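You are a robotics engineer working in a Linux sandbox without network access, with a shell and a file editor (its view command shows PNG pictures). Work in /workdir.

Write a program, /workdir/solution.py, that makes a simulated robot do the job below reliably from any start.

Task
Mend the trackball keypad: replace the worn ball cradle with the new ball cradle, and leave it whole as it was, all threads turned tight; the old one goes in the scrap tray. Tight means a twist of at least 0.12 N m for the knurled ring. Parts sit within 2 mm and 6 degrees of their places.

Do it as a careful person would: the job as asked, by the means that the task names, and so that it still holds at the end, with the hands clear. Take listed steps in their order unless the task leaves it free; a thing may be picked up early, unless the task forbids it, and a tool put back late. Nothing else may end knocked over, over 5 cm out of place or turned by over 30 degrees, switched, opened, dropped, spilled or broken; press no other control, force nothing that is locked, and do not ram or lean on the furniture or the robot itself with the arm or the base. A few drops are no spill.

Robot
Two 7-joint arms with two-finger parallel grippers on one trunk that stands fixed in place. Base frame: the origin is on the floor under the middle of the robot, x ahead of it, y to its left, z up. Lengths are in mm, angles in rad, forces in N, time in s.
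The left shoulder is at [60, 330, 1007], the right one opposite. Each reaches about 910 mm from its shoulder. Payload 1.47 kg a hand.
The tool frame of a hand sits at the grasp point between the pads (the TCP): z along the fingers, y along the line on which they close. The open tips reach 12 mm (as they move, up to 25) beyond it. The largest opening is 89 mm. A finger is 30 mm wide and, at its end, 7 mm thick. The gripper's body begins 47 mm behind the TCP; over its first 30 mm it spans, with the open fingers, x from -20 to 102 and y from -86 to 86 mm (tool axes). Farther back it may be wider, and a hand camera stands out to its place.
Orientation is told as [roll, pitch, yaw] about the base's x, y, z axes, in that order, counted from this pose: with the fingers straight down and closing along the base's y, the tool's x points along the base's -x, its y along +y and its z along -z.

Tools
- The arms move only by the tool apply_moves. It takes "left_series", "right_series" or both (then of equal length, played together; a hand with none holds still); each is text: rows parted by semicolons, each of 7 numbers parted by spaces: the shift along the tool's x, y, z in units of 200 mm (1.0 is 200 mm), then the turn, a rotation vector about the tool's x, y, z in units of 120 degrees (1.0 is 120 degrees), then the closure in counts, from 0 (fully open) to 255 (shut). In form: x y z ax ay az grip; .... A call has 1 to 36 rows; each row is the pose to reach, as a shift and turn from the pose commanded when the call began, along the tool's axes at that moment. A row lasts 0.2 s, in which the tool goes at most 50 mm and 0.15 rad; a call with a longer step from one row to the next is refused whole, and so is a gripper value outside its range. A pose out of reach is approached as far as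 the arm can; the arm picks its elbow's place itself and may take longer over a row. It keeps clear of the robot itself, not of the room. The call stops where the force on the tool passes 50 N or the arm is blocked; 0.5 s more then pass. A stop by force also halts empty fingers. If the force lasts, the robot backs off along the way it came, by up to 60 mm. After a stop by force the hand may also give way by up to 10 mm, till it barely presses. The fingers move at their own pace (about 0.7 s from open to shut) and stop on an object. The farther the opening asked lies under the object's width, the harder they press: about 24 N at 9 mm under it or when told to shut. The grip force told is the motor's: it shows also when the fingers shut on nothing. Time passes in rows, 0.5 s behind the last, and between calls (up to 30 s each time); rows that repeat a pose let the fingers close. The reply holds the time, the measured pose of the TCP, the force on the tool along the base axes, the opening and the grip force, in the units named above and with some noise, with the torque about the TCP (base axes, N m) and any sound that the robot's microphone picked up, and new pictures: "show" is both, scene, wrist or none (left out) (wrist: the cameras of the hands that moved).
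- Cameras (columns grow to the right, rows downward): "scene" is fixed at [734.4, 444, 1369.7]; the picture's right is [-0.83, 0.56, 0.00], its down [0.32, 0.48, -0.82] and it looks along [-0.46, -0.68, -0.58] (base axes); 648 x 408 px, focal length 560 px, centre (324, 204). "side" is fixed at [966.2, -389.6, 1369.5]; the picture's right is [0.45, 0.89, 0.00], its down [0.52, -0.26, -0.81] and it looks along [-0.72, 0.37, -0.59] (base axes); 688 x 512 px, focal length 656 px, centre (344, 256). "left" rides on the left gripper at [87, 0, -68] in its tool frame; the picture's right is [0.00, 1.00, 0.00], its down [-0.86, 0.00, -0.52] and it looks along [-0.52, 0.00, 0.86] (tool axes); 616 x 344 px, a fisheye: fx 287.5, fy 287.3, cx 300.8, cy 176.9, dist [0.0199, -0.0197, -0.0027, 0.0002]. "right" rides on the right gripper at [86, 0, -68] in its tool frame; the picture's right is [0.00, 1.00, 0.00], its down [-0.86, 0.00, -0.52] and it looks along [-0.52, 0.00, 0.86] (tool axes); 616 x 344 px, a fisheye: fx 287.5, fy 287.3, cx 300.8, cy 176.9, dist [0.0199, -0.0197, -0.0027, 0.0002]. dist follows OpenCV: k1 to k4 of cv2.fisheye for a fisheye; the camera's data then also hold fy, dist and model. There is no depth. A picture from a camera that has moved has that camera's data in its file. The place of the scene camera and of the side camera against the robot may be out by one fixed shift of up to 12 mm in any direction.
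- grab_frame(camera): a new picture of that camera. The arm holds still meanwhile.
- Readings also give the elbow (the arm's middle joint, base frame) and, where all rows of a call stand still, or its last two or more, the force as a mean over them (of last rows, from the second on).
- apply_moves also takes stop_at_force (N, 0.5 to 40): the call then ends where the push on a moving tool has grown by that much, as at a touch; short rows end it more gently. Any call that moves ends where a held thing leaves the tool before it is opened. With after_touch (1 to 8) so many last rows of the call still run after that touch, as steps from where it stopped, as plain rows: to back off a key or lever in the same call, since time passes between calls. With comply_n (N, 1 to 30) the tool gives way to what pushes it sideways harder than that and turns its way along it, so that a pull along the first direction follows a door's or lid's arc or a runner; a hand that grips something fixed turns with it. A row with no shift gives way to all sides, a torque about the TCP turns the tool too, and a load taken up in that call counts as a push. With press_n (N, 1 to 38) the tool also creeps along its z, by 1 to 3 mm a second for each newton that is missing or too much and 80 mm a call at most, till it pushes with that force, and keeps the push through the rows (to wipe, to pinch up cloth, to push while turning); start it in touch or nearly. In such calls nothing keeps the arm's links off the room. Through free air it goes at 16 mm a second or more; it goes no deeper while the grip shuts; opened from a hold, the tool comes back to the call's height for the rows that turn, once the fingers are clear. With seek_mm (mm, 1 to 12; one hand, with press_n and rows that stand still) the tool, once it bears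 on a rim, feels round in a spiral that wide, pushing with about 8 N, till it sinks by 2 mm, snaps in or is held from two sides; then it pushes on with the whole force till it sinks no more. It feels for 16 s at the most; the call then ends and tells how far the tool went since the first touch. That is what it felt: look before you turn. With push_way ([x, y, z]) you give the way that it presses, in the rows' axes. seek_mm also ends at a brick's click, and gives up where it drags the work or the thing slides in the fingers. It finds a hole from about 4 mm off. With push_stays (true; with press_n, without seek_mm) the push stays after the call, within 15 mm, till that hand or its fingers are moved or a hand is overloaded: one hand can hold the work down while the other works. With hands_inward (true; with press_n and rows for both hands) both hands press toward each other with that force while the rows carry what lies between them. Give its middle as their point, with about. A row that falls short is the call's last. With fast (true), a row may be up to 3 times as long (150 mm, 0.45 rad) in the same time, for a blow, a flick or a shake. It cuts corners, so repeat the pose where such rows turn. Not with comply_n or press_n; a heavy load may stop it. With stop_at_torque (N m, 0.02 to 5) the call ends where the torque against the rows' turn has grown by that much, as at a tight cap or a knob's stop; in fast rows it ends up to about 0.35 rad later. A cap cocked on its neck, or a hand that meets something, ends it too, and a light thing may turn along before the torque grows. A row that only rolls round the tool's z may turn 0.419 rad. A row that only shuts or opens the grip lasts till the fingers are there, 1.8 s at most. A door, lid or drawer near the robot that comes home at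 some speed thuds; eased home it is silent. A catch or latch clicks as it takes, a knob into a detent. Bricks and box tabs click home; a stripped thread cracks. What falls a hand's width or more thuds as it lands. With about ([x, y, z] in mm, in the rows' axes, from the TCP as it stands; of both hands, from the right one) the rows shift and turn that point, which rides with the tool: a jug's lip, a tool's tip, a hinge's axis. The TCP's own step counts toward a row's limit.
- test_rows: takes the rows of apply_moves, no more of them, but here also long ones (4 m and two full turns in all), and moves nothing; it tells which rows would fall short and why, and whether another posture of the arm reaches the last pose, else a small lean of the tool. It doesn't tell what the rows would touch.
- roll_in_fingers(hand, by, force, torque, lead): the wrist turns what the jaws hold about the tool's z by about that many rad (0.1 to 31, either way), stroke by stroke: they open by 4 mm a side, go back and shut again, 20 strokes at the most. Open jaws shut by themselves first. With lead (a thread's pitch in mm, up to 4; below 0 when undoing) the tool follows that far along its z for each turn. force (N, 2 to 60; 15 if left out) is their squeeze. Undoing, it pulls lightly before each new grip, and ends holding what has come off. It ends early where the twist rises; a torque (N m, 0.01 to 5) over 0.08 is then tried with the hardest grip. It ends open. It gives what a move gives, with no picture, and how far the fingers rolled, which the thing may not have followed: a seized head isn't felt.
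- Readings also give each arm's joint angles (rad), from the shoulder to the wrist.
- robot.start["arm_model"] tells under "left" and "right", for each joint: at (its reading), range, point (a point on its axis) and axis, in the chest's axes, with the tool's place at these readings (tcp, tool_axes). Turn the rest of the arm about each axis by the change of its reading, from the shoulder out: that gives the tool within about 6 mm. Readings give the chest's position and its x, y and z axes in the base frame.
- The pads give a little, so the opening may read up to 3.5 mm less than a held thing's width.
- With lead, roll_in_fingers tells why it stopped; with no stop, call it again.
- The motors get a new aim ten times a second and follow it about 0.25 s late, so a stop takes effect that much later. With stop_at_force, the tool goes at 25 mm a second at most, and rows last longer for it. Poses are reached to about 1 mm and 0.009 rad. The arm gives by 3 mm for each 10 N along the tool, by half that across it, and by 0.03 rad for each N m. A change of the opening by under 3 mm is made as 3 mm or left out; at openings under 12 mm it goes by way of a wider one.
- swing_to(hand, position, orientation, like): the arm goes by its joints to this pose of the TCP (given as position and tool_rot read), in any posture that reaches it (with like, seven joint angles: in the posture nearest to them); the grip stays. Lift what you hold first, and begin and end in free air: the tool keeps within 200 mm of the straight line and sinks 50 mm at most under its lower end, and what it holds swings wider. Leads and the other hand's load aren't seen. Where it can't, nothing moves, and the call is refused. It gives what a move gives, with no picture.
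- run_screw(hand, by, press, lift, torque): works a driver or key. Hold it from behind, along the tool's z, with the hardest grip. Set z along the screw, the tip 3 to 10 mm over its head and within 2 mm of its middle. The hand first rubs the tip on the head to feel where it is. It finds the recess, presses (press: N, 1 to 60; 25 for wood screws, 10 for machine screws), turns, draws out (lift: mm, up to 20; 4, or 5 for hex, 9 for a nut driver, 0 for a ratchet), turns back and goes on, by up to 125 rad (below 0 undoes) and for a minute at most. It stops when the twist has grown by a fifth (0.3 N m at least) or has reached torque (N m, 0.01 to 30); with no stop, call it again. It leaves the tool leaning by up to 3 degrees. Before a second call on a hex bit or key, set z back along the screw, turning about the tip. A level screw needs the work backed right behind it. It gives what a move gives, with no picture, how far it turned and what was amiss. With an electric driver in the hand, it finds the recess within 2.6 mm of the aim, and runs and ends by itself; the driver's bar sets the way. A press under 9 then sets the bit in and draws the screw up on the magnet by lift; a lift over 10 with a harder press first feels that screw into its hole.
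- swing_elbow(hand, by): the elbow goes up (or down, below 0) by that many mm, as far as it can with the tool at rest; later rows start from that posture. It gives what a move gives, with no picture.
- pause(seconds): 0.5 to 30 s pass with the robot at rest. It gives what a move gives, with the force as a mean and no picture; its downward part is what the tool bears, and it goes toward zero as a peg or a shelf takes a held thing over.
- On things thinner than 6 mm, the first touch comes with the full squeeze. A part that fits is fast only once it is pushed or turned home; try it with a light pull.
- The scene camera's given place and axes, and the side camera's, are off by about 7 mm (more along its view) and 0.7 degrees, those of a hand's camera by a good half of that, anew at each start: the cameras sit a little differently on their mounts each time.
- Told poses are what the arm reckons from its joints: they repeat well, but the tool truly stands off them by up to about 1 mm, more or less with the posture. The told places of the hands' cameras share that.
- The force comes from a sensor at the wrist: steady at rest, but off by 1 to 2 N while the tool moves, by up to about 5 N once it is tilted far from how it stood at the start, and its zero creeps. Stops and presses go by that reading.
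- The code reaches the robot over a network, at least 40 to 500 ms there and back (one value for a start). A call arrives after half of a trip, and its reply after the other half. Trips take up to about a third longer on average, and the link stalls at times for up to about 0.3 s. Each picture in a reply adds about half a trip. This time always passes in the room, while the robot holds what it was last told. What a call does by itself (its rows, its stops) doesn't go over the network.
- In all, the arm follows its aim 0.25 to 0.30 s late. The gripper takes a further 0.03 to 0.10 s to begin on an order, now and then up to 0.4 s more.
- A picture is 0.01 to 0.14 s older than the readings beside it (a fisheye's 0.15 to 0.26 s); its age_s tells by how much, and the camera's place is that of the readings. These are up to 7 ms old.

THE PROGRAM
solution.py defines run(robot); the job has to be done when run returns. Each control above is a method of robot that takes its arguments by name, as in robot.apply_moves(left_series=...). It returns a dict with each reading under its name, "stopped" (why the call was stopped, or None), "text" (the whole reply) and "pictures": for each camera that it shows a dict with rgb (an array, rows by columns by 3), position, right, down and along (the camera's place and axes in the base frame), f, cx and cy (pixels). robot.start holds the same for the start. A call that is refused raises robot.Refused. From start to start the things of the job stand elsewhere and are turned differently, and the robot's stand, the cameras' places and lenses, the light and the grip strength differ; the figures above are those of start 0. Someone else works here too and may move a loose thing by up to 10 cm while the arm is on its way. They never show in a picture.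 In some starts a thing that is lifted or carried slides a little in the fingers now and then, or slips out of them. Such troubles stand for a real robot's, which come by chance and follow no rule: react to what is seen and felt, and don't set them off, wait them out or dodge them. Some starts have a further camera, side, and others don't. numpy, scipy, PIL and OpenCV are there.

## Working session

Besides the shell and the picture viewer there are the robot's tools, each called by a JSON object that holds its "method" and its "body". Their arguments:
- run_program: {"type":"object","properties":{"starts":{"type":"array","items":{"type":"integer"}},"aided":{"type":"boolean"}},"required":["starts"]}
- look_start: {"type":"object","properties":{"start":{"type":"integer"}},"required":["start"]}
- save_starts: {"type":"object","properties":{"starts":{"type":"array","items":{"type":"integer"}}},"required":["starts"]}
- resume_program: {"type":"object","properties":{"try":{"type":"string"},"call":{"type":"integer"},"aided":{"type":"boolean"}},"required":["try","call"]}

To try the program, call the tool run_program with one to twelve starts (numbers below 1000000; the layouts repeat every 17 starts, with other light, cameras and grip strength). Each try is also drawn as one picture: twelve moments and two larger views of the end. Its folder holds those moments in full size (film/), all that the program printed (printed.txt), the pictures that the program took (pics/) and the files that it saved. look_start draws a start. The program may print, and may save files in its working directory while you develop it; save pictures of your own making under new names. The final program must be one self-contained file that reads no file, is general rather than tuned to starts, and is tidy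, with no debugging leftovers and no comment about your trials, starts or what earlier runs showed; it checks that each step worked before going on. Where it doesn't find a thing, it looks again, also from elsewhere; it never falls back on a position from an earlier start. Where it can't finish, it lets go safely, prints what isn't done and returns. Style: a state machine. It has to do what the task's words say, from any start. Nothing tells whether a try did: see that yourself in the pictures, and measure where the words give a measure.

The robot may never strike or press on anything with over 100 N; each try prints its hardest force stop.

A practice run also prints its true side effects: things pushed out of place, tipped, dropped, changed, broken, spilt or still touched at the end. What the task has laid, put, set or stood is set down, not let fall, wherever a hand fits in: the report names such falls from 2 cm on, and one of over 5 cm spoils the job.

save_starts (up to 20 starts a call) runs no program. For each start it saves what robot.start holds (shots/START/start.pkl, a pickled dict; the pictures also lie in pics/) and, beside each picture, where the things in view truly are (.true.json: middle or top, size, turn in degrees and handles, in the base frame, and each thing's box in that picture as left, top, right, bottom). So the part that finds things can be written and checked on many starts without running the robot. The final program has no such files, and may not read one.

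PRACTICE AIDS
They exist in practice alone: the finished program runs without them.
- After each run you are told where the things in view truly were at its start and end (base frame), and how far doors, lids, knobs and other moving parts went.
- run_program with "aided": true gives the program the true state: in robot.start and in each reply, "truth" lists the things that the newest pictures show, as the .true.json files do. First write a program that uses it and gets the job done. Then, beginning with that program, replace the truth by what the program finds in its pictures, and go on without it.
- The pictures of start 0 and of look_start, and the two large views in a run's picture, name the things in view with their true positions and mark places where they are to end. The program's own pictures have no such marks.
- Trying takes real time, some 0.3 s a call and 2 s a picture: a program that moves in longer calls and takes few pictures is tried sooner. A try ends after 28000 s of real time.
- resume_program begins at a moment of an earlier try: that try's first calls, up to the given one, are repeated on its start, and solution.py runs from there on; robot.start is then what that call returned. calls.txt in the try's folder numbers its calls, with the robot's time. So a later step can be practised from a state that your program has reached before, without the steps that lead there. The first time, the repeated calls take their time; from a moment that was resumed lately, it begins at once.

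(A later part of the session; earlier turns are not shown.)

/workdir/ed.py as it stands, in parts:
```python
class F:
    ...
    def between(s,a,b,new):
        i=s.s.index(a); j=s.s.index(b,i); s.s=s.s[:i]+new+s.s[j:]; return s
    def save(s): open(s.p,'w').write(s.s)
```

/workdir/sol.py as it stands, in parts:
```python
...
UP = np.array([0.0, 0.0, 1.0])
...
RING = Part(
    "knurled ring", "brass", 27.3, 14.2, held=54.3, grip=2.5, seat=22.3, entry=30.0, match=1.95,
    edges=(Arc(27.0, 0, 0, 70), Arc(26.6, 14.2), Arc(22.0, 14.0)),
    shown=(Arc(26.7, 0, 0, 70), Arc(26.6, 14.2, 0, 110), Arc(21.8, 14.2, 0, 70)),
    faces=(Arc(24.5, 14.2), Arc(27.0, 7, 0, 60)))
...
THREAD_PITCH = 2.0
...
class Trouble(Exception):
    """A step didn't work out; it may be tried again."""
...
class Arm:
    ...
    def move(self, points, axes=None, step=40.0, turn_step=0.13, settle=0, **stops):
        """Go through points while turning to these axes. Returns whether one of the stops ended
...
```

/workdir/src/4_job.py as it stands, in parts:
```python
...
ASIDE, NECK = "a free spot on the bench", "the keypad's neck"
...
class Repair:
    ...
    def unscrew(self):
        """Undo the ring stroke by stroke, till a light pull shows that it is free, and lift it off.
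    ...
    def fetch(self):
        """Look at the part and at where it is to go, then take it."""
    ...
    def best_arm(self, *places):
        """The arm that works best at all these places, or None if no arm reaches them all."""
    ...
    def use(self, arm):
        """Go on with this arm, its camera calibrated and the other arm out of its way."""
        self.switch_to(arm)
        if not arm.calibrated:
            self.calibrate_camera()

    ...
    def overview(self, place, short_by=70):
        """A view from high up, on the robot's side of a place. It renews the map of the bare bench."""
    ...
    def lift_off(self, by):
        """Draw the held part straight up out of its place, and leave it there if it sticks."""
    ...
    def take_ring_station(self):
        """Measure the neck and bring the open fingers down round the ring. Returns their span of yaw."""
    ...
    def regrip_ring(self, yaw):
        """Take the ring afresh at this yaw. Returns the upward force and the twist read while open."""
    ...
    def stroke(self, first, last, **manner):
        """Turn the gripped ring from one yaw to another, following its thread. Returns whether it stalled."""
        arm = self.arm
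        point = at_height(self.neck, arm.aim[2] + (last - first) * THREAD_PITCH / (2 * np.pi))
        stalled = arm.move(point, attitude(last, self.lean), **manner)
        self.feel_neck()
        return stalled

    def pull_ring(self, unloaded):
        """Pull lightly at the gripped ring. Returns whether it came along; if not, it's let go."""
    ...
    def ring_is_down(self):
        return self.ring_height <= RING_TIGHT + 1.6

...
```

```bash
cd /workdir && sed -n 320,560p src/4_job.py
```

```text
        """The carries that are still to do, as (part, goal)."""
        kept = len(self.stack) if NEW_CRADLE in self.stack else 0
        steps = [(part, self.refuge(part)) for part in self.stack[kept:][::-1] if part is not WORN_CRADLE]
        steps += [] if self.scrapped else [(WORN_CRADLE, SCRAP_TRAY)]
        return steps + [(part, NECK) for part in MENDED[kept:]]

    def doubt(self, part, place):
        """Forget how a part lies: it is to be looked for round this place."""
        if part in self.stack:
            self.stack.remove(part)
        self.loose.pop(part, None)
        self.strays[part] = at_height(place, self.bench)

    def note_plate(self, plate, place):
        if place is not None:
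            self.plates[plate] = place
            if plate is KEYPAD:
                self.neck = at_height(place[:2] + turned(NECK_AT, place[2]), self.bench)
        return place is not None

    def on_plate(self, plate, places):
        """Places in a plate's own axes, and how far they are beyond its edge."""
        place = self.plates[plate]
        own = turned(places[..., :2] - place[:2], -place[2])
        return own, np.max(np.abs(own) - plate.half, axis=-1)

    def support(self, places):
        """Height of the bench, tray or keypad at these places."""
        heights = np.zeros(places.shape[:-1])
        for plate in self.plates:
            own, beyond = self.on_plate(plate, places)
            heights[beyond < 0] = plate.rim
            heights[beyond < -TRAY_WALL] = plate.floor
            if plate is KEYPAD:
                heights[on_keys(own)] = KEYS[2]
        return self.bench + heights

    def tops(self, places):
        """Height of all that is known to stand at these places."""
        heights = self.support(places)
        heights[gap(places, self.neck) < NECK_RADIUS] = self.bench + NECK_TOP
        for part, foot in [*self.loose.items(), *((part, self.neck + part.seat * UP) for part in self.stack)]:
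            heights = np.maximum(heights, (gap(places, foot) < part.radius) * (foot[2] + part.height))
        return heights

    def inward(self, place):
        """The nearest place among the job's things. Behind and beside them, tall things may stand."""
        if len(self.plates) < 3:
            return place
        sides = [known[1] for known in (*self.plates.values(), *self.loose.values())]
        return np.clip(place, [-np.inf, min(sides) - 60, -np.inf], [self.neck[0] + 50, max(sides) + 60, np.inf])

    @staticmethod
    def refuge(part):
        """Where a part can wait: the ball would roll off the bench."""
        return PARTS_DISH if part is BALL else ASIDE

    def is_in(self, tray, foot, view):
        self.note_plate(tray, find_plate(view, tray, foot, 60, self.bench))
        return self.on_plate(tray, foot)[1] < -15

    def is_seated(self, part, foot):
        """Whether an upright part with its foot here sits on the stack as the next one should."""
        level = MENDED.index(part) if part in MENDED else 0
        lowest = RING_TIGHT if part is RING else part.seat
        return (level == len(self.stack) and gap(foot, self.neck) < 2.5
                and lowest - 2 < foot[2] - self.bench < part.seat + 2)

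    def is_on_neck(self, cradle, views):
        """Whether a cradle may lie on the neck, which doesn't clearly show bare in these views."""
        bare, taken = (np.mean([fit_stack(view, stack, self.neck)[2] for view in views]) for stack in ([], [cradle]))
        return not self.stack and bare < taken + 0.2

    def stands_free(self, part, foot, view):
        """Whether an upright part with its foot here can wait there, and be taken in the plain way."""
        if part is BALL and not self.is_in(PARTS_DISH, foot, view):
            return False
        rest = self.support(foot[None])[0]
        yaws = self.arm.yaw_at(foot, np.linspace(*SWING, 6))
        return (abs(foot[2] - rest) < 3 and rest < self.bench + 5
                and min(self.crowding(part, at_height(foot, rest), yaw, view) for yaw in yaws) < 0.5)

    def free_spot(self, near, arms, leaning):
        """The nearest bare spot with room for a part and the fingers that these arms reach, or None.
        It lies in line with the keypad and the trays, and on the near side of the scrap.
        A hand that leans far over to the right needs room there too, and must not come over the neck."""
        places = with_height(MAP, self.bench)
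        room = cv2.distanceTransform(np.pad(np.uint8(self.bare), 1), cv2.DIST_L2, 5)[1:-1, 1:-1] * MAP_STEP
        for part, foot in self.loose.items():
            room = np.minimum(room, gap(MAP, foot) - part.radius)
        depths = [place[0] for place in (self.neck, *self.plates.values())]
        good = (room > 36) & (gap(MAP, self.neck) > 95)
        good &= (MAP[..., 0] > min(depths) - 30) & (MAP[..., 0] < max(depths) + 10)
        scrap = self.plates[SCRAP_TRAY][1]
        good &= (MAP[..., 1] - scrap) * (self.plates[PARTS_DISH][1] - scrap) > 0
        for arm in arms:
            good &= arm.reaches(places + (TRAVEL + 10) * UP, STRAIGHT_DOWN)
        cost = gap(MAP, near) + 6 * np.maximum(62 - room, 0) + 30 * np.maximum(46 - room, 0)
        cost += 2 * np.maximum(min(depths) - MAP[..., 0], 0)        # toward the bench's edge
        if leaning:
            good &= (MAP[..., 1] < self.neck[1]) | (MAP[..., 0] < self.neck[0] - 125)
            cost += 3 * np.maximum(50 - np.roll(room, round(75 / MAP_STEP), axis=0), 0)
        return places[np.unravel_index(np.argmin(np.where(good, cost, np.inf)), cost.shape)] if good.any() else None

    def find_room(self, near, arms, leaning=False):
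        """A free spot, looked for over more of the bench if the map shows none."""
        views = self.sweep(near)
        while (spot := self.free_spot(near, arms, leaning)) is None:
            if next(views, None) is None:
                raise Trouble("there is no free spot on the bench")
        return spot

    # Choosing arms and grips

    def best_arm(self, *places):
        """The arm that works best at all these places, or None if no arm reaches them all."""
        costs = {}
        for arm in self.arms:
            lean = arm.lean_for(*[(at_height(place, self.bench + TRAVEL + 5), arm.yaw_at(place, 0.5))
                                  for place in places])
            if lean is not None:
                costs[arm] = lean + 0.12 * (arm is not self.arms[0]) + 0.05 * (arm is not self.arm)
        if not costs and len(places) == 1:
            raise Trouble("a thing lies out of reach")
        return min(costs, key=costs.get, default=None)

    def switch_to(self, arm):
        if arm is not self.arm:
            self.park(self.arm)
            self.arm = arm

    def use(self, arm):
        """Go on with this arm, its camera calibrated and the other arm out of its way."""
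        self.switch_to(arm)
        if not arm.calibrated:
            self.calibrate_camera()

    def choose_grip(self, part, foot, view, target):
        """Swing at the grasp, swing at the target and lean, so that the fingers have room at both
        and the new cradle's bearings end as the worn one's were."""
        arm, choices = self.arm, []
        bearings = bearing_angle(view, foot) if part is NEW_CRADLE and self.goal is NECK else None
        swings = np.arange(SWING[0], SWING[1] + 0.01, 0.05)
        place_yaws = arm.yaw_at(target, swings)
        for swing in swings:
            yaw, place_costs = arm.yaw_at(foot, swing), swings.copy()
            if bearings is not None:
                place_costs += 20 * np.abs(wrap(bearings + place_yaws - yaw - self.plates[KEYPAD][2], 2 * np.pi / 3))
            if self.goal in self.plates:
                place_costs += 3 * np.abs(wrap(place_yaws + np.pi / 2 - self.plates[self.goal][2], np.pi))
            best = np.argmin(place_costs)
            lean = arm.lean_for((at_height(foot, self.bench + TRAVEL), yaw),
                                (at_height(target, self.bench + TRAVEL), place_yaws[best]))
            if lean is not None:
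                cost = (swing + place_costs[best] + 4 * lean + self.staleness(yaw)
                        + 0.5 * self.crowding(part, foot, yaw, view))
                choices.append((cost, swing, swings[best], lean))
        if not choices:
            raise Trouble(f"no grip on the {part.name} reaches its goal")
        return min(choices)[1:]

    def choose_rescue(self, part, middle, axis, view):
        """Arm, point, yaw and lean for a grip across a part's level diameter, however the part lies."""
        choices = []
        for arm, swing, along in product(self.arms, np.arange(SWING[0], 2.3, 0.1), (0, -8, 8)):
            yaw = arm.yaw_at(middle, swing)
            least = arm.lean_for((at_height(middle, self.bench + TRAVEL), yaw))
            for lean in [] if least is None else [least] + [TURN_OVER[0]] * int(axis[2] < -0.7):
                axes = attitude(yaw, lean)
                point = middle + along * unit(at_height(axes[:, 0], 0)) + (part.grip - part.height / 2) * UP
                hand = hand_underside(part) @ axes.T
                point[2] += max(np.max(self.tops(point + hand) + 2 - (point + hand)[:, 2]), 0)
                shallow = max(point[2] - middle[2] - 0.25 * part.height * abs(axis[2]) + 4, 0)
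                cost = (12 * (axis @ axes[:, 1]) ** 2 + 0.06 * shallow ** 2 + 0.03 * abs(along) + 0.2 * swing
                        + 0.3 * self.clutter(middle + hand[hand[:, 2] < 12], view) + (arm is not self.arms[0])
                        + (-2 if lean == TURN_OVER[0] else 3 * lean) + self.staleness(yaw))
                choices.append((cost, arm, point, yaw, lean))
        if not choices:
            raise Trouble(f"the {part.name} lies out of reach")
        return min(choices, key=lambda choice: choice[0])[1:]

    def staleness(self, yaw):
        """A cost for taking a part as has been tried in vain."""
        return sum(2 * np.exp(-(wrap(yaw - tried, np.pi) / 0.4) ** 2) for tried in self.tried_yaws)

    def clutter(self, places, view):
        """At how many of these places something unknown is seen on the bench."""
        pixels = view.pixels(with_height(places[:, :2], self.bench)[None])
        return np.sum(view.sample((1 - view.mask("wood")) * view.clear, pixels) * (self.tops(places) <= self.bench))

    def crowding(self, part, foot, yaw, view):
        """How much stands where the open fingers come down round a part."""
        if part in self.stack:
            return 0.0
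        pads = np.array([(x, side * (part.radius + y)) for x in (-16, 0, 16) for y in (3, 9, 16) for side in (-1, 1)])
        places = foot[:2] + turned(pads, yaw)
        return np.sum(self.tops(places) > foot[2] + part.grip - 1.5) + 0.2 * self.clutter(places, view)

    # Looking

    def close_up(self, place, height=TRAVEL, swing=SWING[0]):
        """A view from over a place, or from as near to that as the arm reaches."""
        arm, point = self.arm, at_height(place, self.bench + height)
        nearer, yaw = unit(at_height(arm.shoulder - point, 0)), arm.yaw_at(point, swing)
        while arm.lean_for((point, yaw)) is None:
            point = point + 10 * nearer
        if not arm.part:
            arm.opening = max(arm.opening, 66.0)
        self.travel(point, attitude(yaw, arm.lean_for((point, yaw))))
        return arm.look()

    def overview(self, place, short_by=70):
        """A view from high up, on the robot's side of a place. It renews the map of the bare bench."""
        depth = place[0] if self.neck is None else min(place[0], self.neck[0])
        view = self.close_up((max(depth - short_by, 330), place[1]), OVERVIEW)
        pixels = view.pixels(with_height(MAP, self.bench))
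        seen = (view.sample(view.clear, pixels) > 0.99) & (gap(MAP, view.eye) < 400)
        self.bare[seen] = view.sample(view.mask("wood"), pixels)[seen] > 0.4
        return view

    def sweep(self, around):
        """Overviews of more and more of the bench, starting at a place."""
        for short_by in (70, -20):
            for shift in (0, 150, -150, 320, -320):
                place = np.array([around[0], np.clip(around[1] + shift, -520, 520)])
                if self.arm.side * place[1] < -250 and not self.arm.part:
                    self.switch_to(self.arms[self.arm is self.arms[0]])
                if self.arm.side * place[1] >= -250:
                    yield self.overview(place, short_by)

    def search_plate(self, plate):
        for view in self.sweep(self.plates.get(plate, self.plates.get(KEYPAD, (450, -50)))):
            place = find_plate(view, plate, view.eye + [200, 0, 0], 240, self.bench)
            if self.note_plate(plate, place):
                return
        raise Trouble(f"the {plate.name} isn't to be seen")

    def hide_neck(self, view):
        """The neck looks much like the worn cradle."""
        view.hide(view.trace(NECK_HULL, self.neck)[0])
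```

```bash
cd /workdir && cat ex/jam2.py; echo ----; cat ex/jamh.py; echo ---; cat ex/jamA.py; echo ---; cat ex/jamC.py; echo; cat src/1_model.py; cat lg.sh ev.sh
```

```text
_init=Repair.__init__
def _init2(self,robot):
    robot.start=dict(robot.start); robot.start.setdefault('chest position',[0,0,1007.1]); robot.start.setdefault('arm_model',{'right':{'point':[[60,-330,0]]},'left':{'point':[[60,330,0]]}})
    _init(self,robot); self.ring_height=22.3
Repair.__init__=_init2
def set_down(self): print('OFF',self.arm.point,_T['knurled ring'],_T['trackball keypad'])
Repair.set_down=set_down
----


class _R:
    def __init__(s,r):
        s.r=r; s.Refused=r.Refused; s.start=dict(r.start)
        s.start.setdefault('chest position',[0,0,1007.1]); s.start.setdefault('arm_model',{'right':{'point':[[60,-330,0]]},'left':{'point':[[60,330,0]]}})
    def __getattr__(s,n): return getattr(s.r,n)
def show(arm,tag):
    T={x['name']:x for x in arm.reading.get('truth') or []}
    print(tag,arm.point.round(1),'yaw %.2f'%arm.read('tool_rot')[2],'F',arm.force,'T',arm.read('wrist_torque'),'w',arm.width,*[(T[n]['centre'],T[n]['yaw'],T[n]['tilt']) for n in ('knurled ring','trackball keypad') if n in T],(arm.reading.get('stopped') or '')[:40])
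---
def run(robot):
    arm=Arm(_R(robot),'right'); show(arm,'start')
    arm.squeeze(RING); show(arm,'squeezed')
    for k in range(7):
        arm.move(arm.aim+0.5*UP); show(arm,'pull')
        if arm.force[2]<-8: break
    arm.release(); show(arm,'open')
---
def run(robot):
    arm=Arm(_R(robot),'right'); show(arm,'start')
    arm.squeeze(RING); show(arm,'squeezed')
    arm.move(arm.aim+1.0*UP); show(arm,'pull')
    a0=arm.aim_axes
    for k in range(1,7):
        arm.move(arm.aim,Rotation.from_euler('z',0.02*k).as_matrix()@a0); show(arm,'undo')
    arm.release(); show(arm,'open')

"""Mend the trackball keypad: swap its worn ball cradle for the new one.

The knurled ring is unscrewed, ring, collar and ball are laid aside, the worn cradle goes to the
scrap tray, and the stack is rebuilt on the new cradle. Everything is found with the hand cameras,
whose mounts are calibrated on the keypad itself. Lengths are in mm, angles in rad.
"""
from collections import namedtuple
from functools import cached_property
from itertools import product

import cv2
import numpy as np
from scipy.optimize import least_squares, minimize
from scipy.spatial.transform import Rotation

UP = np.array([0.0, 0.0, 1.0])


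# ---------------------------------------------------------------------------------------------
# What the things look like
# ---------------------------------------------------------------------------------------------

# An arc of a circle round a part's axis (or of a ball's outline). It spans `start` to `stop`
# degrees on either side of the direction toward the camera.
Arc = namedtuple("Arc", "radius height start stop sphere", defaults=(0, 180, False))

# held: opening read while it is gripped. grip: height of the fingertips over its foot.
# seat: height of its foot over the bench when fitted. entry: how far over that it can first catch.
# edges: its outline when it lies free. shown: what stays visible of that on the keypad.
# faces: where it shows its colour. match: the least score at which it is recognised when it lies anyhow.
Part = namedtuple("Part", "name colour radius height held grip seat entry match edges shown faces")

RING = Part(
    "knurled ring", "brass", 27.3, 14.2, held=54.3, grip=2.5, seat=22.3, entry=30.0, match=1.95,
    edges=(Arc(27.0, 0, 0, 70), Arc(26.6, 14.2), Arc(22.0, 14.0)),
    shown=(Arc(26.7, 0, 0, 70), Arc(26.6, 14.2, 0, 110), Arc(21.8, 14.2, 0, 70)),
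    faces=(Arc(24.5, 14.2), Arc(27.0, 7, 0, 60)))
COLLAR = Part(
    "ball collar", "beige", 23.0, 24.6, held=42.3, grip=7.0, seat=26.0, entry=13.0, match=1.95,
    edges=(Arc(23.0, 0, 0, 70), Arc(21.0, 24.2, 90, 180), Arc(16.6, 24.8)),
    shown=(Arc(21.1, 24.2, 90, 180), Arc(16.65, 24.8, 0, 90), Arc(17.0, 18, 130, 180, sphere=True)),
    faces=(Arc(19.0, 24.6), Arc(21.3, 13, 0, 60)))
BALL = Part(
    "tracking ball", "red", 17.0, 34.0, held=33.9, grip=14.5, seat=27.0, entry=3.0, match=2.7,
    edges=(Arc(16.8, 17, sphere=True),),
    shown=(Arc(17.05, 17, 60, 180, sphere=True), Arc(17.3, 10.8, 0, 60)),
    faces=(Arc(13.0, 17, sphere=True), Arc(8.0, 17, sphere=True)))
NEW_CRADLE = Part(
    "new ball cradle", "white", 18.8, 15.8, held=37.2, grip=7.5, seat=22.0, entry=5.0, match=1.95,
    edges=(Arc(18.6, 0, 0, 70), Arc(18.8, 15.8)),
    shown=(Arc(18.8, 15.8),),
    faces=(Arc(16.0, 14), Arc(8.0, 10)))
WORN_CRADLE = NEW_CRADLE._replace(name="worn ball cradle", colour="dark", match=1.7)

# How the parts look from below. The cradles and the ball show the same outline either way up.
UNDERSIDES = {
    RING: RING._replace(edges=(Arc(27.0, 0, 0, 70), Arc(26.6, 14.2), Arc(23.7, 14.2)),
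                        faces=(Arc(25.3, 14.2), Arc(27.0, 7, 0, 60))),
    COLLAR: COLLAR._replace(edges=(Arc(21.0, 0.4, 0, 60), Arc(23.3, 24.6, 50, 180), Arc(19.4, 24.6)),
                            faces=(Arc(21.3, 24.6), Arc(21.3, 11, 0, 60)))}

BEARING_RADIUS, BEARING_HEIGHT = 13.0, 11.0     # the three ruby bearings in a cradle
RING_TIGHT = 18.0                               # height of the ring's foot when screwed home
THREAD_PITCH = 2.0
TIGHT_TWIST, AIM_TWIST = 0.16, 0.19             # N m: least accepted, and aimed at

# The threaded neck that carries the stack: its place on the keypad and its outline.
NECK_AT = np.array([60.0, -12.0])
NECK_RADIUS, NECK_TOP = 23.0, 26.0
NECK_FOOT = Arc(NECK_RADIUS, 18, 0, 80)
NECK_HULL = (Arc(NECK_RADIUS + 1, 18), Arc(NECK_RADIUS + 1, NECK_TOP))
NECK_BARE = (NECK_FOOT, Arc(22.4, NECK_TOP, 100, 180), Arc(19.5, NECK_TOP), Arc(2.8, 22))

# A flat rectangular thing: half its length and width, the height of its rim and of its floor.
Plate = namedtuple("Plate", "name colour half rim floor")
KEYPAD = Plate("keypad", "green", (95.0, 50.0), 18.0, 18.0)
SCRAP_TRAY = Plate("scrap tray", "red", (42.5, 37.5), 18.0, 4.0)
PARTS_DISH = Plate("parts dish", "blue", (42.5, 37.5), 18.0, 4.0)
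TRAY_WALL = 5.5
KEYS = ((-92.0, 4.0), (-41.0, 41.0), 28.0)      # their span along and across the keypad, their top

BENCH_GUESS = 800.0                             # rough bench height; the true one is felt
WOOD = np.float32([0.63, 0.52, 0.40])           # pictures are balanced to give the bench this colour

# Hue (degrees), saturation and value in a balanced picture, each as (from, to).
COLOURS = {
    "red": ((-25, 19), (0.42, 2), (0.16, 2)),
    "green": ((47, 160), (0.12, 0.55), (0.12, 0.7)),
    "blue": ((180, 250), (0.12, 2), (0.2, 2)),
    "brass": ((22, 62), (0.52, 2), (0.12, 2)),
    "beige": ((15, 65), (0.08, 0.29), (0.36, 2)),
    "white": ((-999, 999), (-1, 0.24), (0.34, 2)),
    "dark": ((-999, 999), (-1, 0.32), (0.07, 0.47)),
    "wood": ((22, 41), (0.22, 0.50), (0.38, 0.9)),
}


class Trouble(Exception):
    """A step didn't work out; it may be tried again."""


def unit(vector):
    return vector / (np.linalg.norm(vector, axis=-1, keepdims=True) + 1e-12)


def gap(a, b):
    """Level distance between places."""
    return np.linalg.norm(np.asarray(a)[..., :2] - np.asarray(b)[..., :2], axis=-1)


def at_height(place, z):
    return np.array([place[0], place[1], z], float)


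def wrap(angle, period=2 * np.pi):
    return (angle + period / 2) % period - period / 2


def turned(xy, angle):
    c, s = np.cos(angle), np.sin(angle)
    return np.asarray(xy) @ np.array([[c, s], [-s, c]])


def grid(centre, half, step):
    """A square of level places round a centre, as rows (y) by columns (x) by 2."""
    span = np.arange(-round(half / step), round(half / step) + 1) * step
    return np.stack(np.meshgrid(centre[0] + span, centre[1] + span), -1)


def with_height(xy, z):
    return np.concatenate([xy, np.broadcast_to(z, xy.shape[:-1])[..., None]], -1)


def raised(arcs, by):
    return tuple(arc._replace(height=arc.height + by) for arc in arcs)


def surround(part):
    """Arcs a little outside a part's outline."""
    if part is BALL:
        return [part.edges[0]._replace(radius=part.radius + 4)]
    return [Arc(part.radius + 4, part.height, 90, 180), Arc(part.radius + 5, 0, 0, 90)]


def half_extent(part, axis):
    """How far a part reaches below its middle when its axis points this way."""
    if part is BALL:
        return part.radius
    return part.radius * np.hypot(*axis[:2]) + part.height / 2 * abs(axis[2])


def stack_edges(stack, ring_height):
    """Outline of the neck with these parts on it, with heights over the bench."""
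    if not stack:
        return NECK_BARE
    if RING in stack:
        return raised(RING.shown, ring_height) + raised(COLLAR.shown, COLLAR.seat)
    return (NECK_FOOT,) + raised(stack[-1].shown, stack[-1].seat)


#!/bin/bash
# lg.sh RUN [from-call to-call] : short log, or full log between calls
if [ -z "$2" ]; then grep -E '^(==|!!)|Traceback|Error|sound|heard' runs/$1/log.txt | cut -c1-110; else
awk -v a=$2 -v b=$3 '/^      # /{n=$2} n>=a&&n<=b' runs/$1/log.txt | sed 's/^ *//; s/, /,/g' | cut -c1-190; fi
#!/bin/bash
# ev.sh RUNPREFIX : troubles, slides and insertion attempts of each run
for d in runs/$1*; do r=$(basename $d); echo "## $r"; grep -E '!!|SLID|Traceback|Error|sound|heard' $d/log.txt | sed 's/^ *//' | cut -c1-150; python3 - $r <<'P'
import re,sys
st=None;n=0;out=[]
for l in open(f'runs/{sys.argv[1]}/log.txt'):
    if l.startswith('=='):
        if st: out.append('%s:%d'%(st,n))
        m=re.match(r'== insert .*?(\w+) (right|left)',l);st=m and m[1]+('(L)' if m[2]=='left' else '');n=0
    elif st and 'stopped' in l: n+=1
print('   inserts',' '.join(out))
P
done
```

```bash
cd /workdir && cat src/2_vision.py
```

```text
# ---------------------------------------------------------------------------------------------
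# Seeing
# ---------------------------------------------------------------------------------------------

class View:
    """A hand camera's picture. `mount` corrects the camera's told place (shift, then turn).
    `clear` is 1 where the picture is to be searched, 0 on the hand and beyond the lens's circle."""

    def __init__(self, picture, mount):
        self.picture, self.masks = picture, {}
        self.remount(mount)
        rows, columns = np.indices(np.shape(picture["rgb"])[:2])
        self.clear = np.float32(np.hypot(columns - picture["cx"], rows - picture["cy"]) < 1.04 * picture["f"])

    def remount(self, mount):
        told = np.array([self.picture[axis] for axis in ("right", "down", "along")], float).T
        self.axes = told @ Rotation.from_rotvec(mount[3:]).as_matrix()
        self.eye = np.array(self.picture["position"], float) + told @ mount[:3]

    def pixels(self, points):
        lens = self.picture
        ray = (points - self.eye) @ self.axes
        off_axis = np.hypot(ray[..., 0], ray[..., 1]) + 1e-9
        angle = np.arctan2(off_axis, ray[..., 2])
        bent = np.polyval([*lens["dist"][::-1], 1.0], np.minimum(angle, 1.3) ** 2) * angle / off_axis
        return np.stack([lens["cx"] + lens["f"] * bent * ray[..., 0],
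                         lens["cy"] + lens["fy"] * bent * ray[..., 1]], -1)

    @staticmethod
    def sample(image, pixels, mode=cv2.INTER_LINEAR):
        return cv2.remap(image, pixels.astype(np.float32), None, mode)

    @cached_property
    def balanced(self):
        """The picture with light and colour cast taken out, judged by the bench's wood."""
        rgb = np.asarray(self.picture["rgb"], np.float32) / 255
        hue, saturation, value = cv2.split(cv2.cvtColor(rgb, cv2.COLOR_RGB2HSV))
        wood = (hue > 10) & (hue < 55) & (saturation > 0.22) & (saturation < 0.6) & (value > 0.25)
        if wood.sum() < 2000:
            return rgb
        return rgb * (WOOD / np.median(rgb[wood], axis=0))

    @cached_property
    def hsv(self):
        hue, saturation, value = cv2.split(
            cv2.cvtColor(cv2.GaussianBlur(self.balanced, (0, 0), 0.8), cv2.COLOR_RGB2HSV))
        return np.where(hue > 300, hue - 360, hue), saturation, value

    @cached_property
    def slopes(self):
        lab = cv2.cvtColor(np.clip(self.balanced * 0.8, 0, 1), cv2.COLOR_RGB2Lab)
        lab = cv2.GaussianBlur(lab, (0, 0), 0.7)
        return cv2.Sobel(lab, -1, 1, 0) / 8, cv2.Sobel(lab, -1, 0, 1) / 8

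    def hide(self, points):
        """Leave the hull of these points out of all searches."""
        cv2.fillConvexPoly(self.clear, cv2.convexHull(np.int32(self.pixels(np.reshape(points, (-1, 3))))), 0)

    def mask(self, colour):
        """How well each pixel has this colour, from 0 to 1."""
        if colour not in self.masks:
            mask = 1 - self.mask("green") if colour == "dark" else 1.0      # green in shadow is dull too
            for channel, (low, high), soft in zip(self.hsv, COLOURS[colour], (6, 0.06, 0.06)):
                mask = mask * np.clip(np.minimum(channel - low, high - channel) / soft + 0.5, 0, 1)
            self.masks[colour] = np.float32(mask)
        return self.masks[colour]

    def trace(self, arcs, feet, axis=UP, spacing=2.5):
        """Points and tangents of arcs, one row for each place of the part's foot (and axis)."""
        feet, axis = np.reshape(feet, (-1, 1, 3)), np.reshape(axis, (-1, 1, 3))
        toward = self.eye - feet
        near = unit(toward - np.sum(toward * axis, -1, keepdims=True) * axis)
        side = np.cross(axis, near)
        points, tangents = [], []
        for arc in arcs:
            span = np.radians(arc.stop - arc.start)
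            count = round(max(arc.radius, 8) * span / spacing) + 1
            angles = np.radians(arc.start) + span * (np.arange(count) + 0.5) / count
            angles = np.r_[-angles, angles][:, None]
            centre, first, radius = feet + arc.height * axis, near, arc.radius
            if arc.sphere:
                sight = self.eye - centre
                share = radius / np.linalg.norm(sight, axis=-1, keepdims=True)
                centre, first = centre + sight * share ** 2, np.cross(side, unit(sight))
                radius = radius * np.sqrt(1 - share ** 2)
            points.append(centre + radius * (first * np.cos(angles) + side * np.sin(angles)))
            tangents.append(side * np.cos(angles) - first * np.sin(angles))
        return np.concatenate(points, 1), np.concatenate(tangents, 1)

    def edge_score(self, arcs, feet, axis=UP):
        """How sharply the picture changes across these arcs."""
        points, tangents = self.trace(arcs, feet, axis)
        pixels = self.pixels(points)
        along = unit(self.pixels(points + 0.1 * tangents) - pixels)
        right, down = (self.sample(slope, pixels, cv2.INTER_CUBIC) for slope in self.slopes)
        across = np.linalg.norm(right * along[..., 1:] - down * along[..., :1], axis=-1)
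        return np.sqrt(across / (1 + across / 12)).mean(-1)

    def share(self, colours, arcs, feet, axis=UP):
        """The share of these arcs that is in view and has one of these colours."""
        pixels = self.pixels(self.trace(arcs, feet, axis, spacing=7)[0])
        seen = self.sample(self.clear, pixels)
        tinted = np.max([self.sample(self.mask(colour), pixels) for colour in colours], axis=0)
        return (tinted * seen).mean(-1) / np.maximum(seen.mean(-1), 0.5)

    def likeness(self, part, feet):
        """How well a part's colour fills its faces and gives way to the ground round it, up to 1."""
        grounds = [colour for colour in ("wood", "green", "blue", "red") if colour != part.colour]
        return self.share([part.colour], part.faces, feet) * self.share(grounds, surround(part), feet)

    def blob_score(self, part, middles):
        """How well a patch of a part's colour and size shows round these places, up to 1."""
        inside = [Arc(share * part.radius, 0, sphere=True) for share in (0.4, 0.85)]
        outside = [Arc(np.hypot(part.radius, part.height / 2 * (part is not BALL)) + 4, 0, sphere=True)]
        return self.share([part.colour], inside, middles) * (1 - self.share([part.colour], outside, middles)) ** 2

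    def pose_score(self, part, middles, axes, edge_weight):
        """How well a part in these poses matches in colour and, so weighted, in outline."""
        scores, facing = np.zeros(len(middles)), np.sum((self.eye - middles) * axes, -1) > 0
        for looks, rows, sign in ((part, facing, 1), (UNDERSIDES.get(part, part), ~facing, -1)):
            if rows.any():
                axis = sign * axes[rows]
                feet = middles[rows] - axis * part.height / 2
                tint = self.share([part.colour], looks.faces, feet, axis)
                spill = self.share([part.colour], surround(part), feet, axis)
                scores[rows] = tint * (1 - 0.7 * spill)
                if edge_weight:
                    scores[rows] *= self.edge_score(looks.edges, feet, axis) ** edge_weight
        return scores

    def shows_neck(self, neck):
        """Whether something round stands on the keypad's green at this place."""
        outside, inside = (self.share([KEYPAD.colour], [arc], neck)[0] for arc in
                           (Arc(NECK_RADIUS + 8, KEYPAD.rim, 0, 80), Arc(NECK_RADIUS - 4, NECK_TOP, 0, 80)))
        return outside - inside > 0.7


def climb(score, start, steps):
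    """The nearest top of a score, and its value there."""
    simplex = np.vstack([start, start + np.diag(steps)])
    result = minimize(lambda x: -score(x), start, method="Nelder-Mead",
                      options={"initial_simplex": simplex, "xatol": 0.02, "fatol": 1e-3})
    return result.x, -result.fun


def fit_upright(view, arcs, foot, within):
    """Where an upright outline stands near `foot`, at that height, and how well it fits."""
    feet = with_height(grid(foot, within, 0.8).reshape(-1, 2), foot[2])
    best = feet[np.argmax(view.edge_score(arcs, feet))]
    xy, score = climb(lambda xy: view.edge_score(arcs, at_height(xy, foot[2]))[0], best[:2], [0.4, 0.4])
    return at_height(xy, foot[2]), score


def fit_stack(view, stack, neck):
    """The neck's axis near `neck`, the height of the ring if it is on it, and how well they fit."""
    heights = np.arange(RING_TIGHT, RING.seat + 1, 0.5) if RING in stack else [RING_TIGHT]
    fits = [(*fit_upright(view, stack_edges(stack, height), neck, 10), height) for height in heights]
    neck, sharpness, height = max(fits, key=lambda fit: fit[1])
    return neck, height, sharpness


def find_part(view, part, centre, within, support):
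    """The foot of a loose part round `centre`, or None. `support` gives the height it rests at."""
    places = grid(centre, within, 4.0).reshape(-1, 2)
    feet = with_height(places, support(places))
    tinted = cv2.dilate(view.mask(part.colour) * view.clear, np.ones((9, 9), np.uint8))
    on_top = view.pixels(view.trace(part.faces[:1], feet, spacing=30)[0])
    feet = feet[view.sample(tinted, on_top).mean(-1) > 0.6]
    if not len(feet):
        return None
    scores, best, found = view.likeness(part, feet), 0.92, None
    for _ in range(5):
        index = np.argmax(scores)
        if scores[index] < 0.25:
            break
        foot, sharpness = fit_upright(view, part.edges, feet[index], 5)
        tint = view.likeness(part, foot)[0]
        if tint > 0.55 and sharpness > 1.3 and tint * sharpness > best:
            best, found = tint * sharpness, foot
        scores[gap(feet, feet[index]) < part.radius] = 0
    return found


def blobs(views, part, centre, within, support, count):
    """The likeliest middles of a part that lies anyhow round `centre`."""
    places = grid(centre, within, 5.0).reshape(-1, 2)
    heights = np.arange(0, 50, 5) if len(views) > 1 else [2]
    middles = np.stack([with_height(places, support(places) + part.height / 2 + height) for height in heights])
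    scores = np.array([np.mean([view.blob_score(part, layer) for view in views], axis=0) for layer in middles])
    for _ in range(count):
        best = np.unravel_index(np.argmax(scores), scores.shape)
        if scores[best] > 0.15:
            yield middles[best]
        scores[gap(middles, middles[best]) < 1.3 * part.radius] = 0


def fit_pose(views, part, middle):
    """The score, middle and axis of a part near `middle`, by a swarm of poses that closes in."""
    random = np.random.default_rng(0)
    middles, axes = middle + random.normal(size=(5000, 3)) * [4, 4, 7], unit(random.normal(size=(5000, 3)))
    for spread, edge_weight in ((2.5, 0), (1.8, 0), (1.2, 1), (0.8, 2), (0.5, 2), (0.3, 2), (0.15, 2), (0, 2)):
        scores = np.mean([view.pose_score(part, middles, axes, edge_weight) for view in views], axis=0)
        best = np.argsort(-scores)[:40]
        found = scores[best[0]], middles[best[0]], axes[best[0]]
        middles, axes = np.tile(middles[best], (24, 1)), np.tile(axes[best], (24, 1))
        middles[40:] += spread * random.normal(size=middles[40:].shape)
        axes[40:] = unit(axes[40:] + 0.06 * spread * random.normal(size=axes[40:].shape))
        axes[-240:] *= -1
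    return found


def find_stray(views, part, centre, within, support):
    """The middle and the axis of a part that lies anyhow round `centre`, or None."""
    fits = [fit_pose(views, part, middle) for middle in blobs(views, part, centre, within, support, 6)]
    score, middle, axis = max(fits, key=lambda fit: fit[0], default=(0, None, None))
    if score < part.match:
        return None
    if part is BALL:
        return middle, UP
    if part not in UNDERSIDES:
        axis = axis * np.sign(axis[2])
    if part is NEW_CRADLE:
        if all(bearing_angle(view, middle - axis * part.height / 2, axis) is None for view in views):
            axis = -axis
    return middle, axis


def bearing_angle(view, foot, axis=UP):
    """Direction of one of the new cradle's three bearings, or None if they don't show."""
    angles = np.linspace(0, 2 * np.pi, 120, endpoint=False)
    first = unit(np.cross([0, 1, 0], axis))
    circle = np.outer(np.cos(angles), first) + np.outer(np.sin(angles), np.cross(axis, first))
    rings = foot + BEARING_HEIGHT * axis + (BEARING_RADIUS + np.arange(-3, 3.1))[:, None, None] * circle
    rgb = view.sample(view.balanced, view.pixels(rings))
    redness = ((rgb[..., 0] - rgb[..., 1]) / (rgb[..., 0] + rgb[..., 1] + 1e-6)).max(0)
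    redness = np.where(redness > 0.15, redness, 0)
    if not redness.any():
        return None
    return np.angle(redness @ np.exp(3j * angles)) / 3


def plate_regions(plate, xy):
    """In a plate's own axes: where it has its colour, where not, its whole, and a band round it."""
    beyond = np.max(np.abs(xy) - plate.half, axis=-1)
    whole, band = beyond < 0, (beyond > 3) & (beyond < 18)
    if plate is not KEYPAD:
        return whole, band, whole, band
    return whole & ~on_keys(xy) & (gap(xy, NECK_AT) > 30), band | on_keys(xy), whole, band


def on_keys(xy):
    (x0, x1), (y0, y1), _ = KEYS
    return (xy[..., 0] > x0) & (xy[..., 0] < x1) & (xy[..., 1] > y0) & (xy[..., 1] < y1)


def match_plate(view, plate, centre, within, step, yaws, bench):
    """Best place (x, y, yaw) of a plate within a square, and its score from 0 to 1."""
    size = np.hypot(*plate.half) + 20
    places = grid(centre, within + size, step)
    pixels = view.pixels(with_height(places, bench + plate.rim / 2))
    seen = view.sample(view.clear, pixels)
    tinted, wooden = (view.sample(view.mask(colour), pixels) * seen for colour in (plate.colour, "wood"))
    best = (None, 0.0)
    for yaw in yaws:
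        shares, regions = [], np.float32(plate_regions(plate, turned(grid((0, 0), size, step), -yaw)))
        for image, region in zip((tinted, tinted, wooden, wooden), regions):
            area = np.maximum(cv2.matchTemplate(seen, region, cv2.TM_CCORR), 0.5 * region.sum())
            shares.append(cv2.matchTemplate(image, region, cv2.TM_CCORR) / area)
        scores = (shares[0] - shares[1]) * np.minimum(1.2 - 1.5 * shares[2], 1) * np.minimum(shares[3] / 0.6, 1)
        row, column = np.unravel_index(np.argmax(scores), scores.shape)
        if scores[row, column] > best[1]:
            margin = round(size / step)
            best = (np.r_[places[row + margin, column + margin], yaw], scores[row, column])
    return best


def find_plate(view, plate, centre, within, bench):
    """Place (x, y, yaw) of a plate round `centre`, or None."""
    yaws = np.radians(np.arange(0, 360 if plate is KEYPAD else 180, 6))
    place, score = match_plate(view, plate, centre, within, 5.0, yaws, bench)
    if score < 0.4:
        return None
    place, score = match_plate(view, plate, place, 9, 1.5, place[2] + np.radians(np.arange(-6, 7)), bench)
    return place if score > 0.45 else None


def calibrate(views, arcs, foot):
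    """The camera's mount, from views of one upright outline that stands near `foot`.
    Returns it with the outline's place and the greatest misfit of a view (pixels)."""
    mount, height = np.zeros(6), UP * np.mean([arc.height for arc in arcs])
    spread = np.r_[5.0, 5.0, 8.0, [0.008] * 3]
    for within in (22, 8, 3, 2):
        marks = []
        for view in views:
            view.remount(mount)
            marks.append(view.pixels(fit_upright(view, arcs, foot, within)[0] + height))

        def misfit(x):
            errors = []
            for view, mark in zip(views, marks):
                view.remount(x[:6])
                errors.extend(view.pixels(at_height(x[6:], foot[2]) + height) - mark)
            return np.r_[errors, 0.3 * x[:6] / spread]

        result = least_squares(misfit, np.r_[mount, foot[:2]], x_scale=np.r_[spread, 5, 5], loss="soft_l1")
        mount, foot = result.x[:6], at_height(result.x[6:], foot[2])
    return mount, foot, np.abs(result.fun[:-6]).max()
```

```bash
cd /workdir && python3 - <<'E'
from ed import F
F('j').between('''    def unscrew(self):''','''    def fetch(self):''','''    def unscrew(self):
        """Undo the ring stroke by stroke, till a light pull shows that it is free, and lift it off.
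        It may catch at the very start of its thread, which then lets go only under a pull."""
        self.use(self.best_arm(self.neck))
        self.overview(self.neck)
        low, high = self.take_ring_station()
        self.part, self.goal = RING, ASIDE
        to_go = (RING.seat - self.ring_height) * 2 * np.pi / THREAD_PITCH + 1.5
        firm, caught = True, not self.ring_is_down()
        while to_go > -16:
            unloaded = self.regrip_ring(low)[0]
            if caught:
                self.arm.move(self.arm.aim + 1.0 * UP, settle=1)
            if firm:
                stalled = self.stroke(low, low + 0.4, turn_step=0.04, stop_at_torque=0.45)
            else:
                stalled = self.stroke(low, high, stop_at_torque=0.15)
                to_go -= high - low
            if (caught or to_go < 0) and self.pull_ring(unloaded):
                self.lift_off(RING.entry - 2)
                return self.set_down
            if stalled and firm:
                raise Trouble("the ring doesn't come loose")
            firm = caught = stalled
        raise Trouble("the ring doesn't come off")

''').save()
E
cat ed.py; sed -n 85,125p src/4_job.py; ./build.sh ex/jam2.py; sed -n 170,200p runs/033_start201/calls.txt | cut -c1-160
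```

```text
class F:
    def __init__(s,n): s.p='/workdir/src/'+{'m':'1_model.py','v':'2_vision.py','a':'3_arm.py','j':'4_job.py','d':'dev.py'}[n]; s.s=open(s.p).read()
    def sub(s,old,new):
        assert s.s.count(old)==1,(s.s.count(old),old); s.s=s.s.replace(old,new); return s
    def between(s,a,b,new):
        i=s.s.index(a); j=s.s.index(b,i); s.s=s.s[:i]+new+s.s[j:]; return s
    def save(s): open(s.p,'w').write(s.s)
        steps = self.steps_left()
        if len(steps) < self.fewest_left and not self.strays:
            self.failures, self.fewest_left = 0, len(steps)
        if self.failures >= TRIES:
            return self.give_up
        if not self.surveyed:
            return self.survey
        self.hand_over = False
        if self.strays:
            self.part = list(self.strays)[-1]
            return self.rescue
        if not steps:
            return self.inspect if self.tight else self.tighten
        self.part, self.goal = steps[0]
        return self.unscrew if self.part is RING and RING in self.stack else self.fetch

    def unscrew(self):
        """Undo the ring stroke by stroke, till a light pull shows that it is free, and lift it off.
        It may catch at the very start of its thread, which then lets go only under a pull."""
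        self.use(self.best_arm(self.neck))
        self.overview(self.neck)
        low, high = self.take_ring_station()
        self.part, self.goal = RING, ASIDE
        to_go = (RING.seat - self.ring_height) * 2 * np.pi / THREAD_PITCH + 1.5
        firm, caught = True, not self.ring_is_down()
        while to_go > -16:
            unloaded = self.regrip_ring(low)[0]
            if caught:
                self.arm.move(self.arm.aim + 1.0 * UP, settle=1)
            if firm:
                stalled = self.stroke(low, low + 0.4, turn_step=0.04, stop_at_torque=0.45)
            else:
                stalled = self.stroke(low, high, stop_at_torque=0.15)
                to_go -= high - low
            if (caught or to_go < 0) and self.pull_ring(unloaded):
                self.lift_off(RING.entry - 2)
                return self.set_down
            if stalled and firm:
                raise Trouble("the ring doesn't come loose")
            firm = caught = stalled
        raise Trouble("the ring doesn't come off")
170 284.7 s apply_moves
171 285.9 s pause
172 286.2 s grab_frame
173 289.0 s apply_moves
174 290.3 s pause
175 290.5 s grab_frame
176 292.4 s apply_moves
177 293.7 s pause
178 293.9 s grab_frame
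179 295.7 s apply_moves
180 299.1 s apply_moves
181 301.3 s apply_moves
182 302.7 s apply_moves
183 304.2 s apply_moves
184 305.6 s apply_moves
185 307.2 s apply_moves
186 309.5 s apply_moves
187 310.8 s pause
188 311.1 s grab_frame
189 313.0 s apply_moves
190 314.2 s pause
191 314.5 s grab_frame
192 316.9 s apply_moves
193 320.3 s apply_moves
194 322.5 s apply_moves
195 323.9 s apply_moves
196 325.2 s apply_moves
197 326.6 s apply_moves
198 328.2 s apply_moves
199 330.8 s apply_moves
200 332.1 s pause
```

{"method": "resume_program", "body": {"try": "033_start201", "call": 176, "aided": true}}

```text
start 201: the program ran to its end; ended at 408 s after 73 calls; force stops 0; side effects: track ring is still touched; picture: runs/038_start201/film.png
truly, at the start (base frame, mm): trackball keypad middle [696.0, 68.0, 814.0], turned -88.0 degrees; ball cradle middle [599.0, -18.0, 808.0], turned -90.0 degrees; tracking ball middle [686.0, 8.0, 844.0], turned -88.0 degrees; ball collar middle [686.0, 8.0, 838.0], turned -88.0 degrees; knurled ring middle [686.0, 8.0, 825.0], turned -88.0 degrees; scrap tray inside top [585.0, 205.0, 804.0], turned -90.0 degrees; scrap tray middle [585.0, 205.0, 809.0], turned -90.0 degrees; electric screwdriver middle [645.0, 307.0, 808.0], turned -10.0 degrees; water jug middle [650.0, 490.0, 884.0], turned 90.0 degrees; dummy spring middle [585.0, -345.0, 814.0], turned -90.0 degrees; parts dish middle [680.0, -145.0, 809.0], turned -90.0 degrees
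truly, at the end (base frame, mm): trackball keypad middle [694.0, 66.0, 814.0], turned -87.0 degrees; ball cradle middle [599.0, -18.0, 808.0], turned -90.0 degrees; tracking ball middle [685.0, 6.0, 844.0], turned -87.0 degrees; ball collar middle [685.0, 6.0, 838.0], turned -86.0 degrees; knurled ring middle [685.0, 6.0, 862.0], turned 126.0 degrees; scrap tray inside top [585.0, 205.0, 804.0], turned -90.0 degrees; parts dish middle [680.0, -145.0, 809.0], turned -90.0 degrees; switch opener middle [860.0, 10.0, 866.0], turned -90.0 degrees; switch opener lever middle [851.0, 10.0, 1016.0], turned to 60.0 degrees (shut 60.0, open 0.0); scrap tray middle [585.0, 205.0, 809.0], turned -90.0 degrees; keyboard switch middle [820.0, -209.0, 812.0], turned -84.0 degrees; rechargeable battery middle [870.0, 184.0, 811.0], turned -90.0 degrees; rechargeable battery middle [872.0, 220.0, 811.0], turned -91.0 degrees; battery tray middle [870.0, 220.0, 810.0], turned -90.0 degrees; keyboard switch middle [821.0, -245.0, 812.0], turned -89.0 degrees; electric screwdriver middle [645.0, 307.0, 808.0], turned -10.0 degrees
truly, parts that move: switch opener lever turns from 60 (shut) to 0 (open) degrees: 60 at the start, 60 to 60 on the way, 60 at the end
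unscrew: the ring doesn't come loose
OFF [684.62100721   6.44743481 858.1267168 ] ([685.0, 6.0, 862.0], 126.0, 0) ([694.0, 66.0, 814.0], -87.0, 0)
```

{"method": "resume_program", "body": {"try": "033_start201", "call": 186, "aided": true}}

```text
start 201: the program ran to its end; ended at 417 s after 60 calls; force stops 0; side effects: track ring is still touched; picture: runs/039_start201/film.png
truly, at the start (base frame, mm): trackball keypad middle [696.0, 68.0, 814.0], turned -88.0 degrees; ball cradle middle [599.0, -18.0, 808.0], turned -90.0 degrees; tracking ball middle [686.0, 8.0, 844.0], turned -88.0 degrees; ball collar middle [686.0, 8.0, 838.0], turned -88.0 degrees; knurled ring middle [686.0, 8.0, 825.0], turned -88.0 degrees; scrap tray inside top [585.0, 205.0, 804.0], turned -90.0 degrees; scrap tray middle [585.0, 205.0, 809.0], turned -90.0 degrees; electric screwdriver middle [645.0, 307.0, 808.0], turned -10.0 degrees; water jug middle [650.0, 490.0, 884.0], turned 90.0 degrees; dummy spring middle [585.0, -345.0, 814.0], turned -90.0 degrees; parts dish middle [680.0, -145.0, 809.0], turned -90.0 degrees
truly, at the end (base frame, mm): trackball keypad middle [695.0, 67.0, 814.0], turned -89.0 degrees; ball cradle middle [599.0, -18.0, 808.0], turned -90.0 degrees; tracking ball middle [684.0, 7.0, 844.0], turned -90.0 degrees; ball collar middle [684.0, 6.0, 838.0], turned -89.0 degrees; knurled ring middle [684.0, 6.0, 862.0], turned 119.0 degrees; scrap tray inside top [585.0, 205.0, 804.0], turned -90.0 degrees; parts dish middle [680.0, -145.0, 809.0], turned -90.0 degrees; switch opener middle [860.0, 10.0, 866.0], turned -90.0 degrees; switch opener lever middle [851.0, 10.0, 1016.0], turned to 60.0 degrees (shut 60.0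, open 0.0); scrap tray middle [585.0, 205.0, 809.0], turned -90.0 degrees; keyboard switch middle [820.0, -209.0, 812.0], turned -84.0 degrees; rechargeable battery middle [870.0, 184.0, 811.0], turned -90.0 degrees; rechargeable battery middle [872.0, 220.0, 811.0], turned -91.0 degrees; battery tray middle [870.0, 220.0, 810.0], turned -90.0 degrees; keyboard switch middle [821.0, -245.0, 812.0], turned -89.0 degrees; electric screwdriver middle [645.0, 307.0, 808.0], turned -10.0 degrees
truly, parts that move: switch opener lever turns from 60 (shut) to 0 (open) degrees: 60 at the start, 60 to 60 on the way, 60 at the end
OFF [684.08537111   5.6616564  857.83113493] ([684.0, 6.0, 863.0], 119.0, 0) ([695.0, 67.0, 814.0], -89.0, 0)
```

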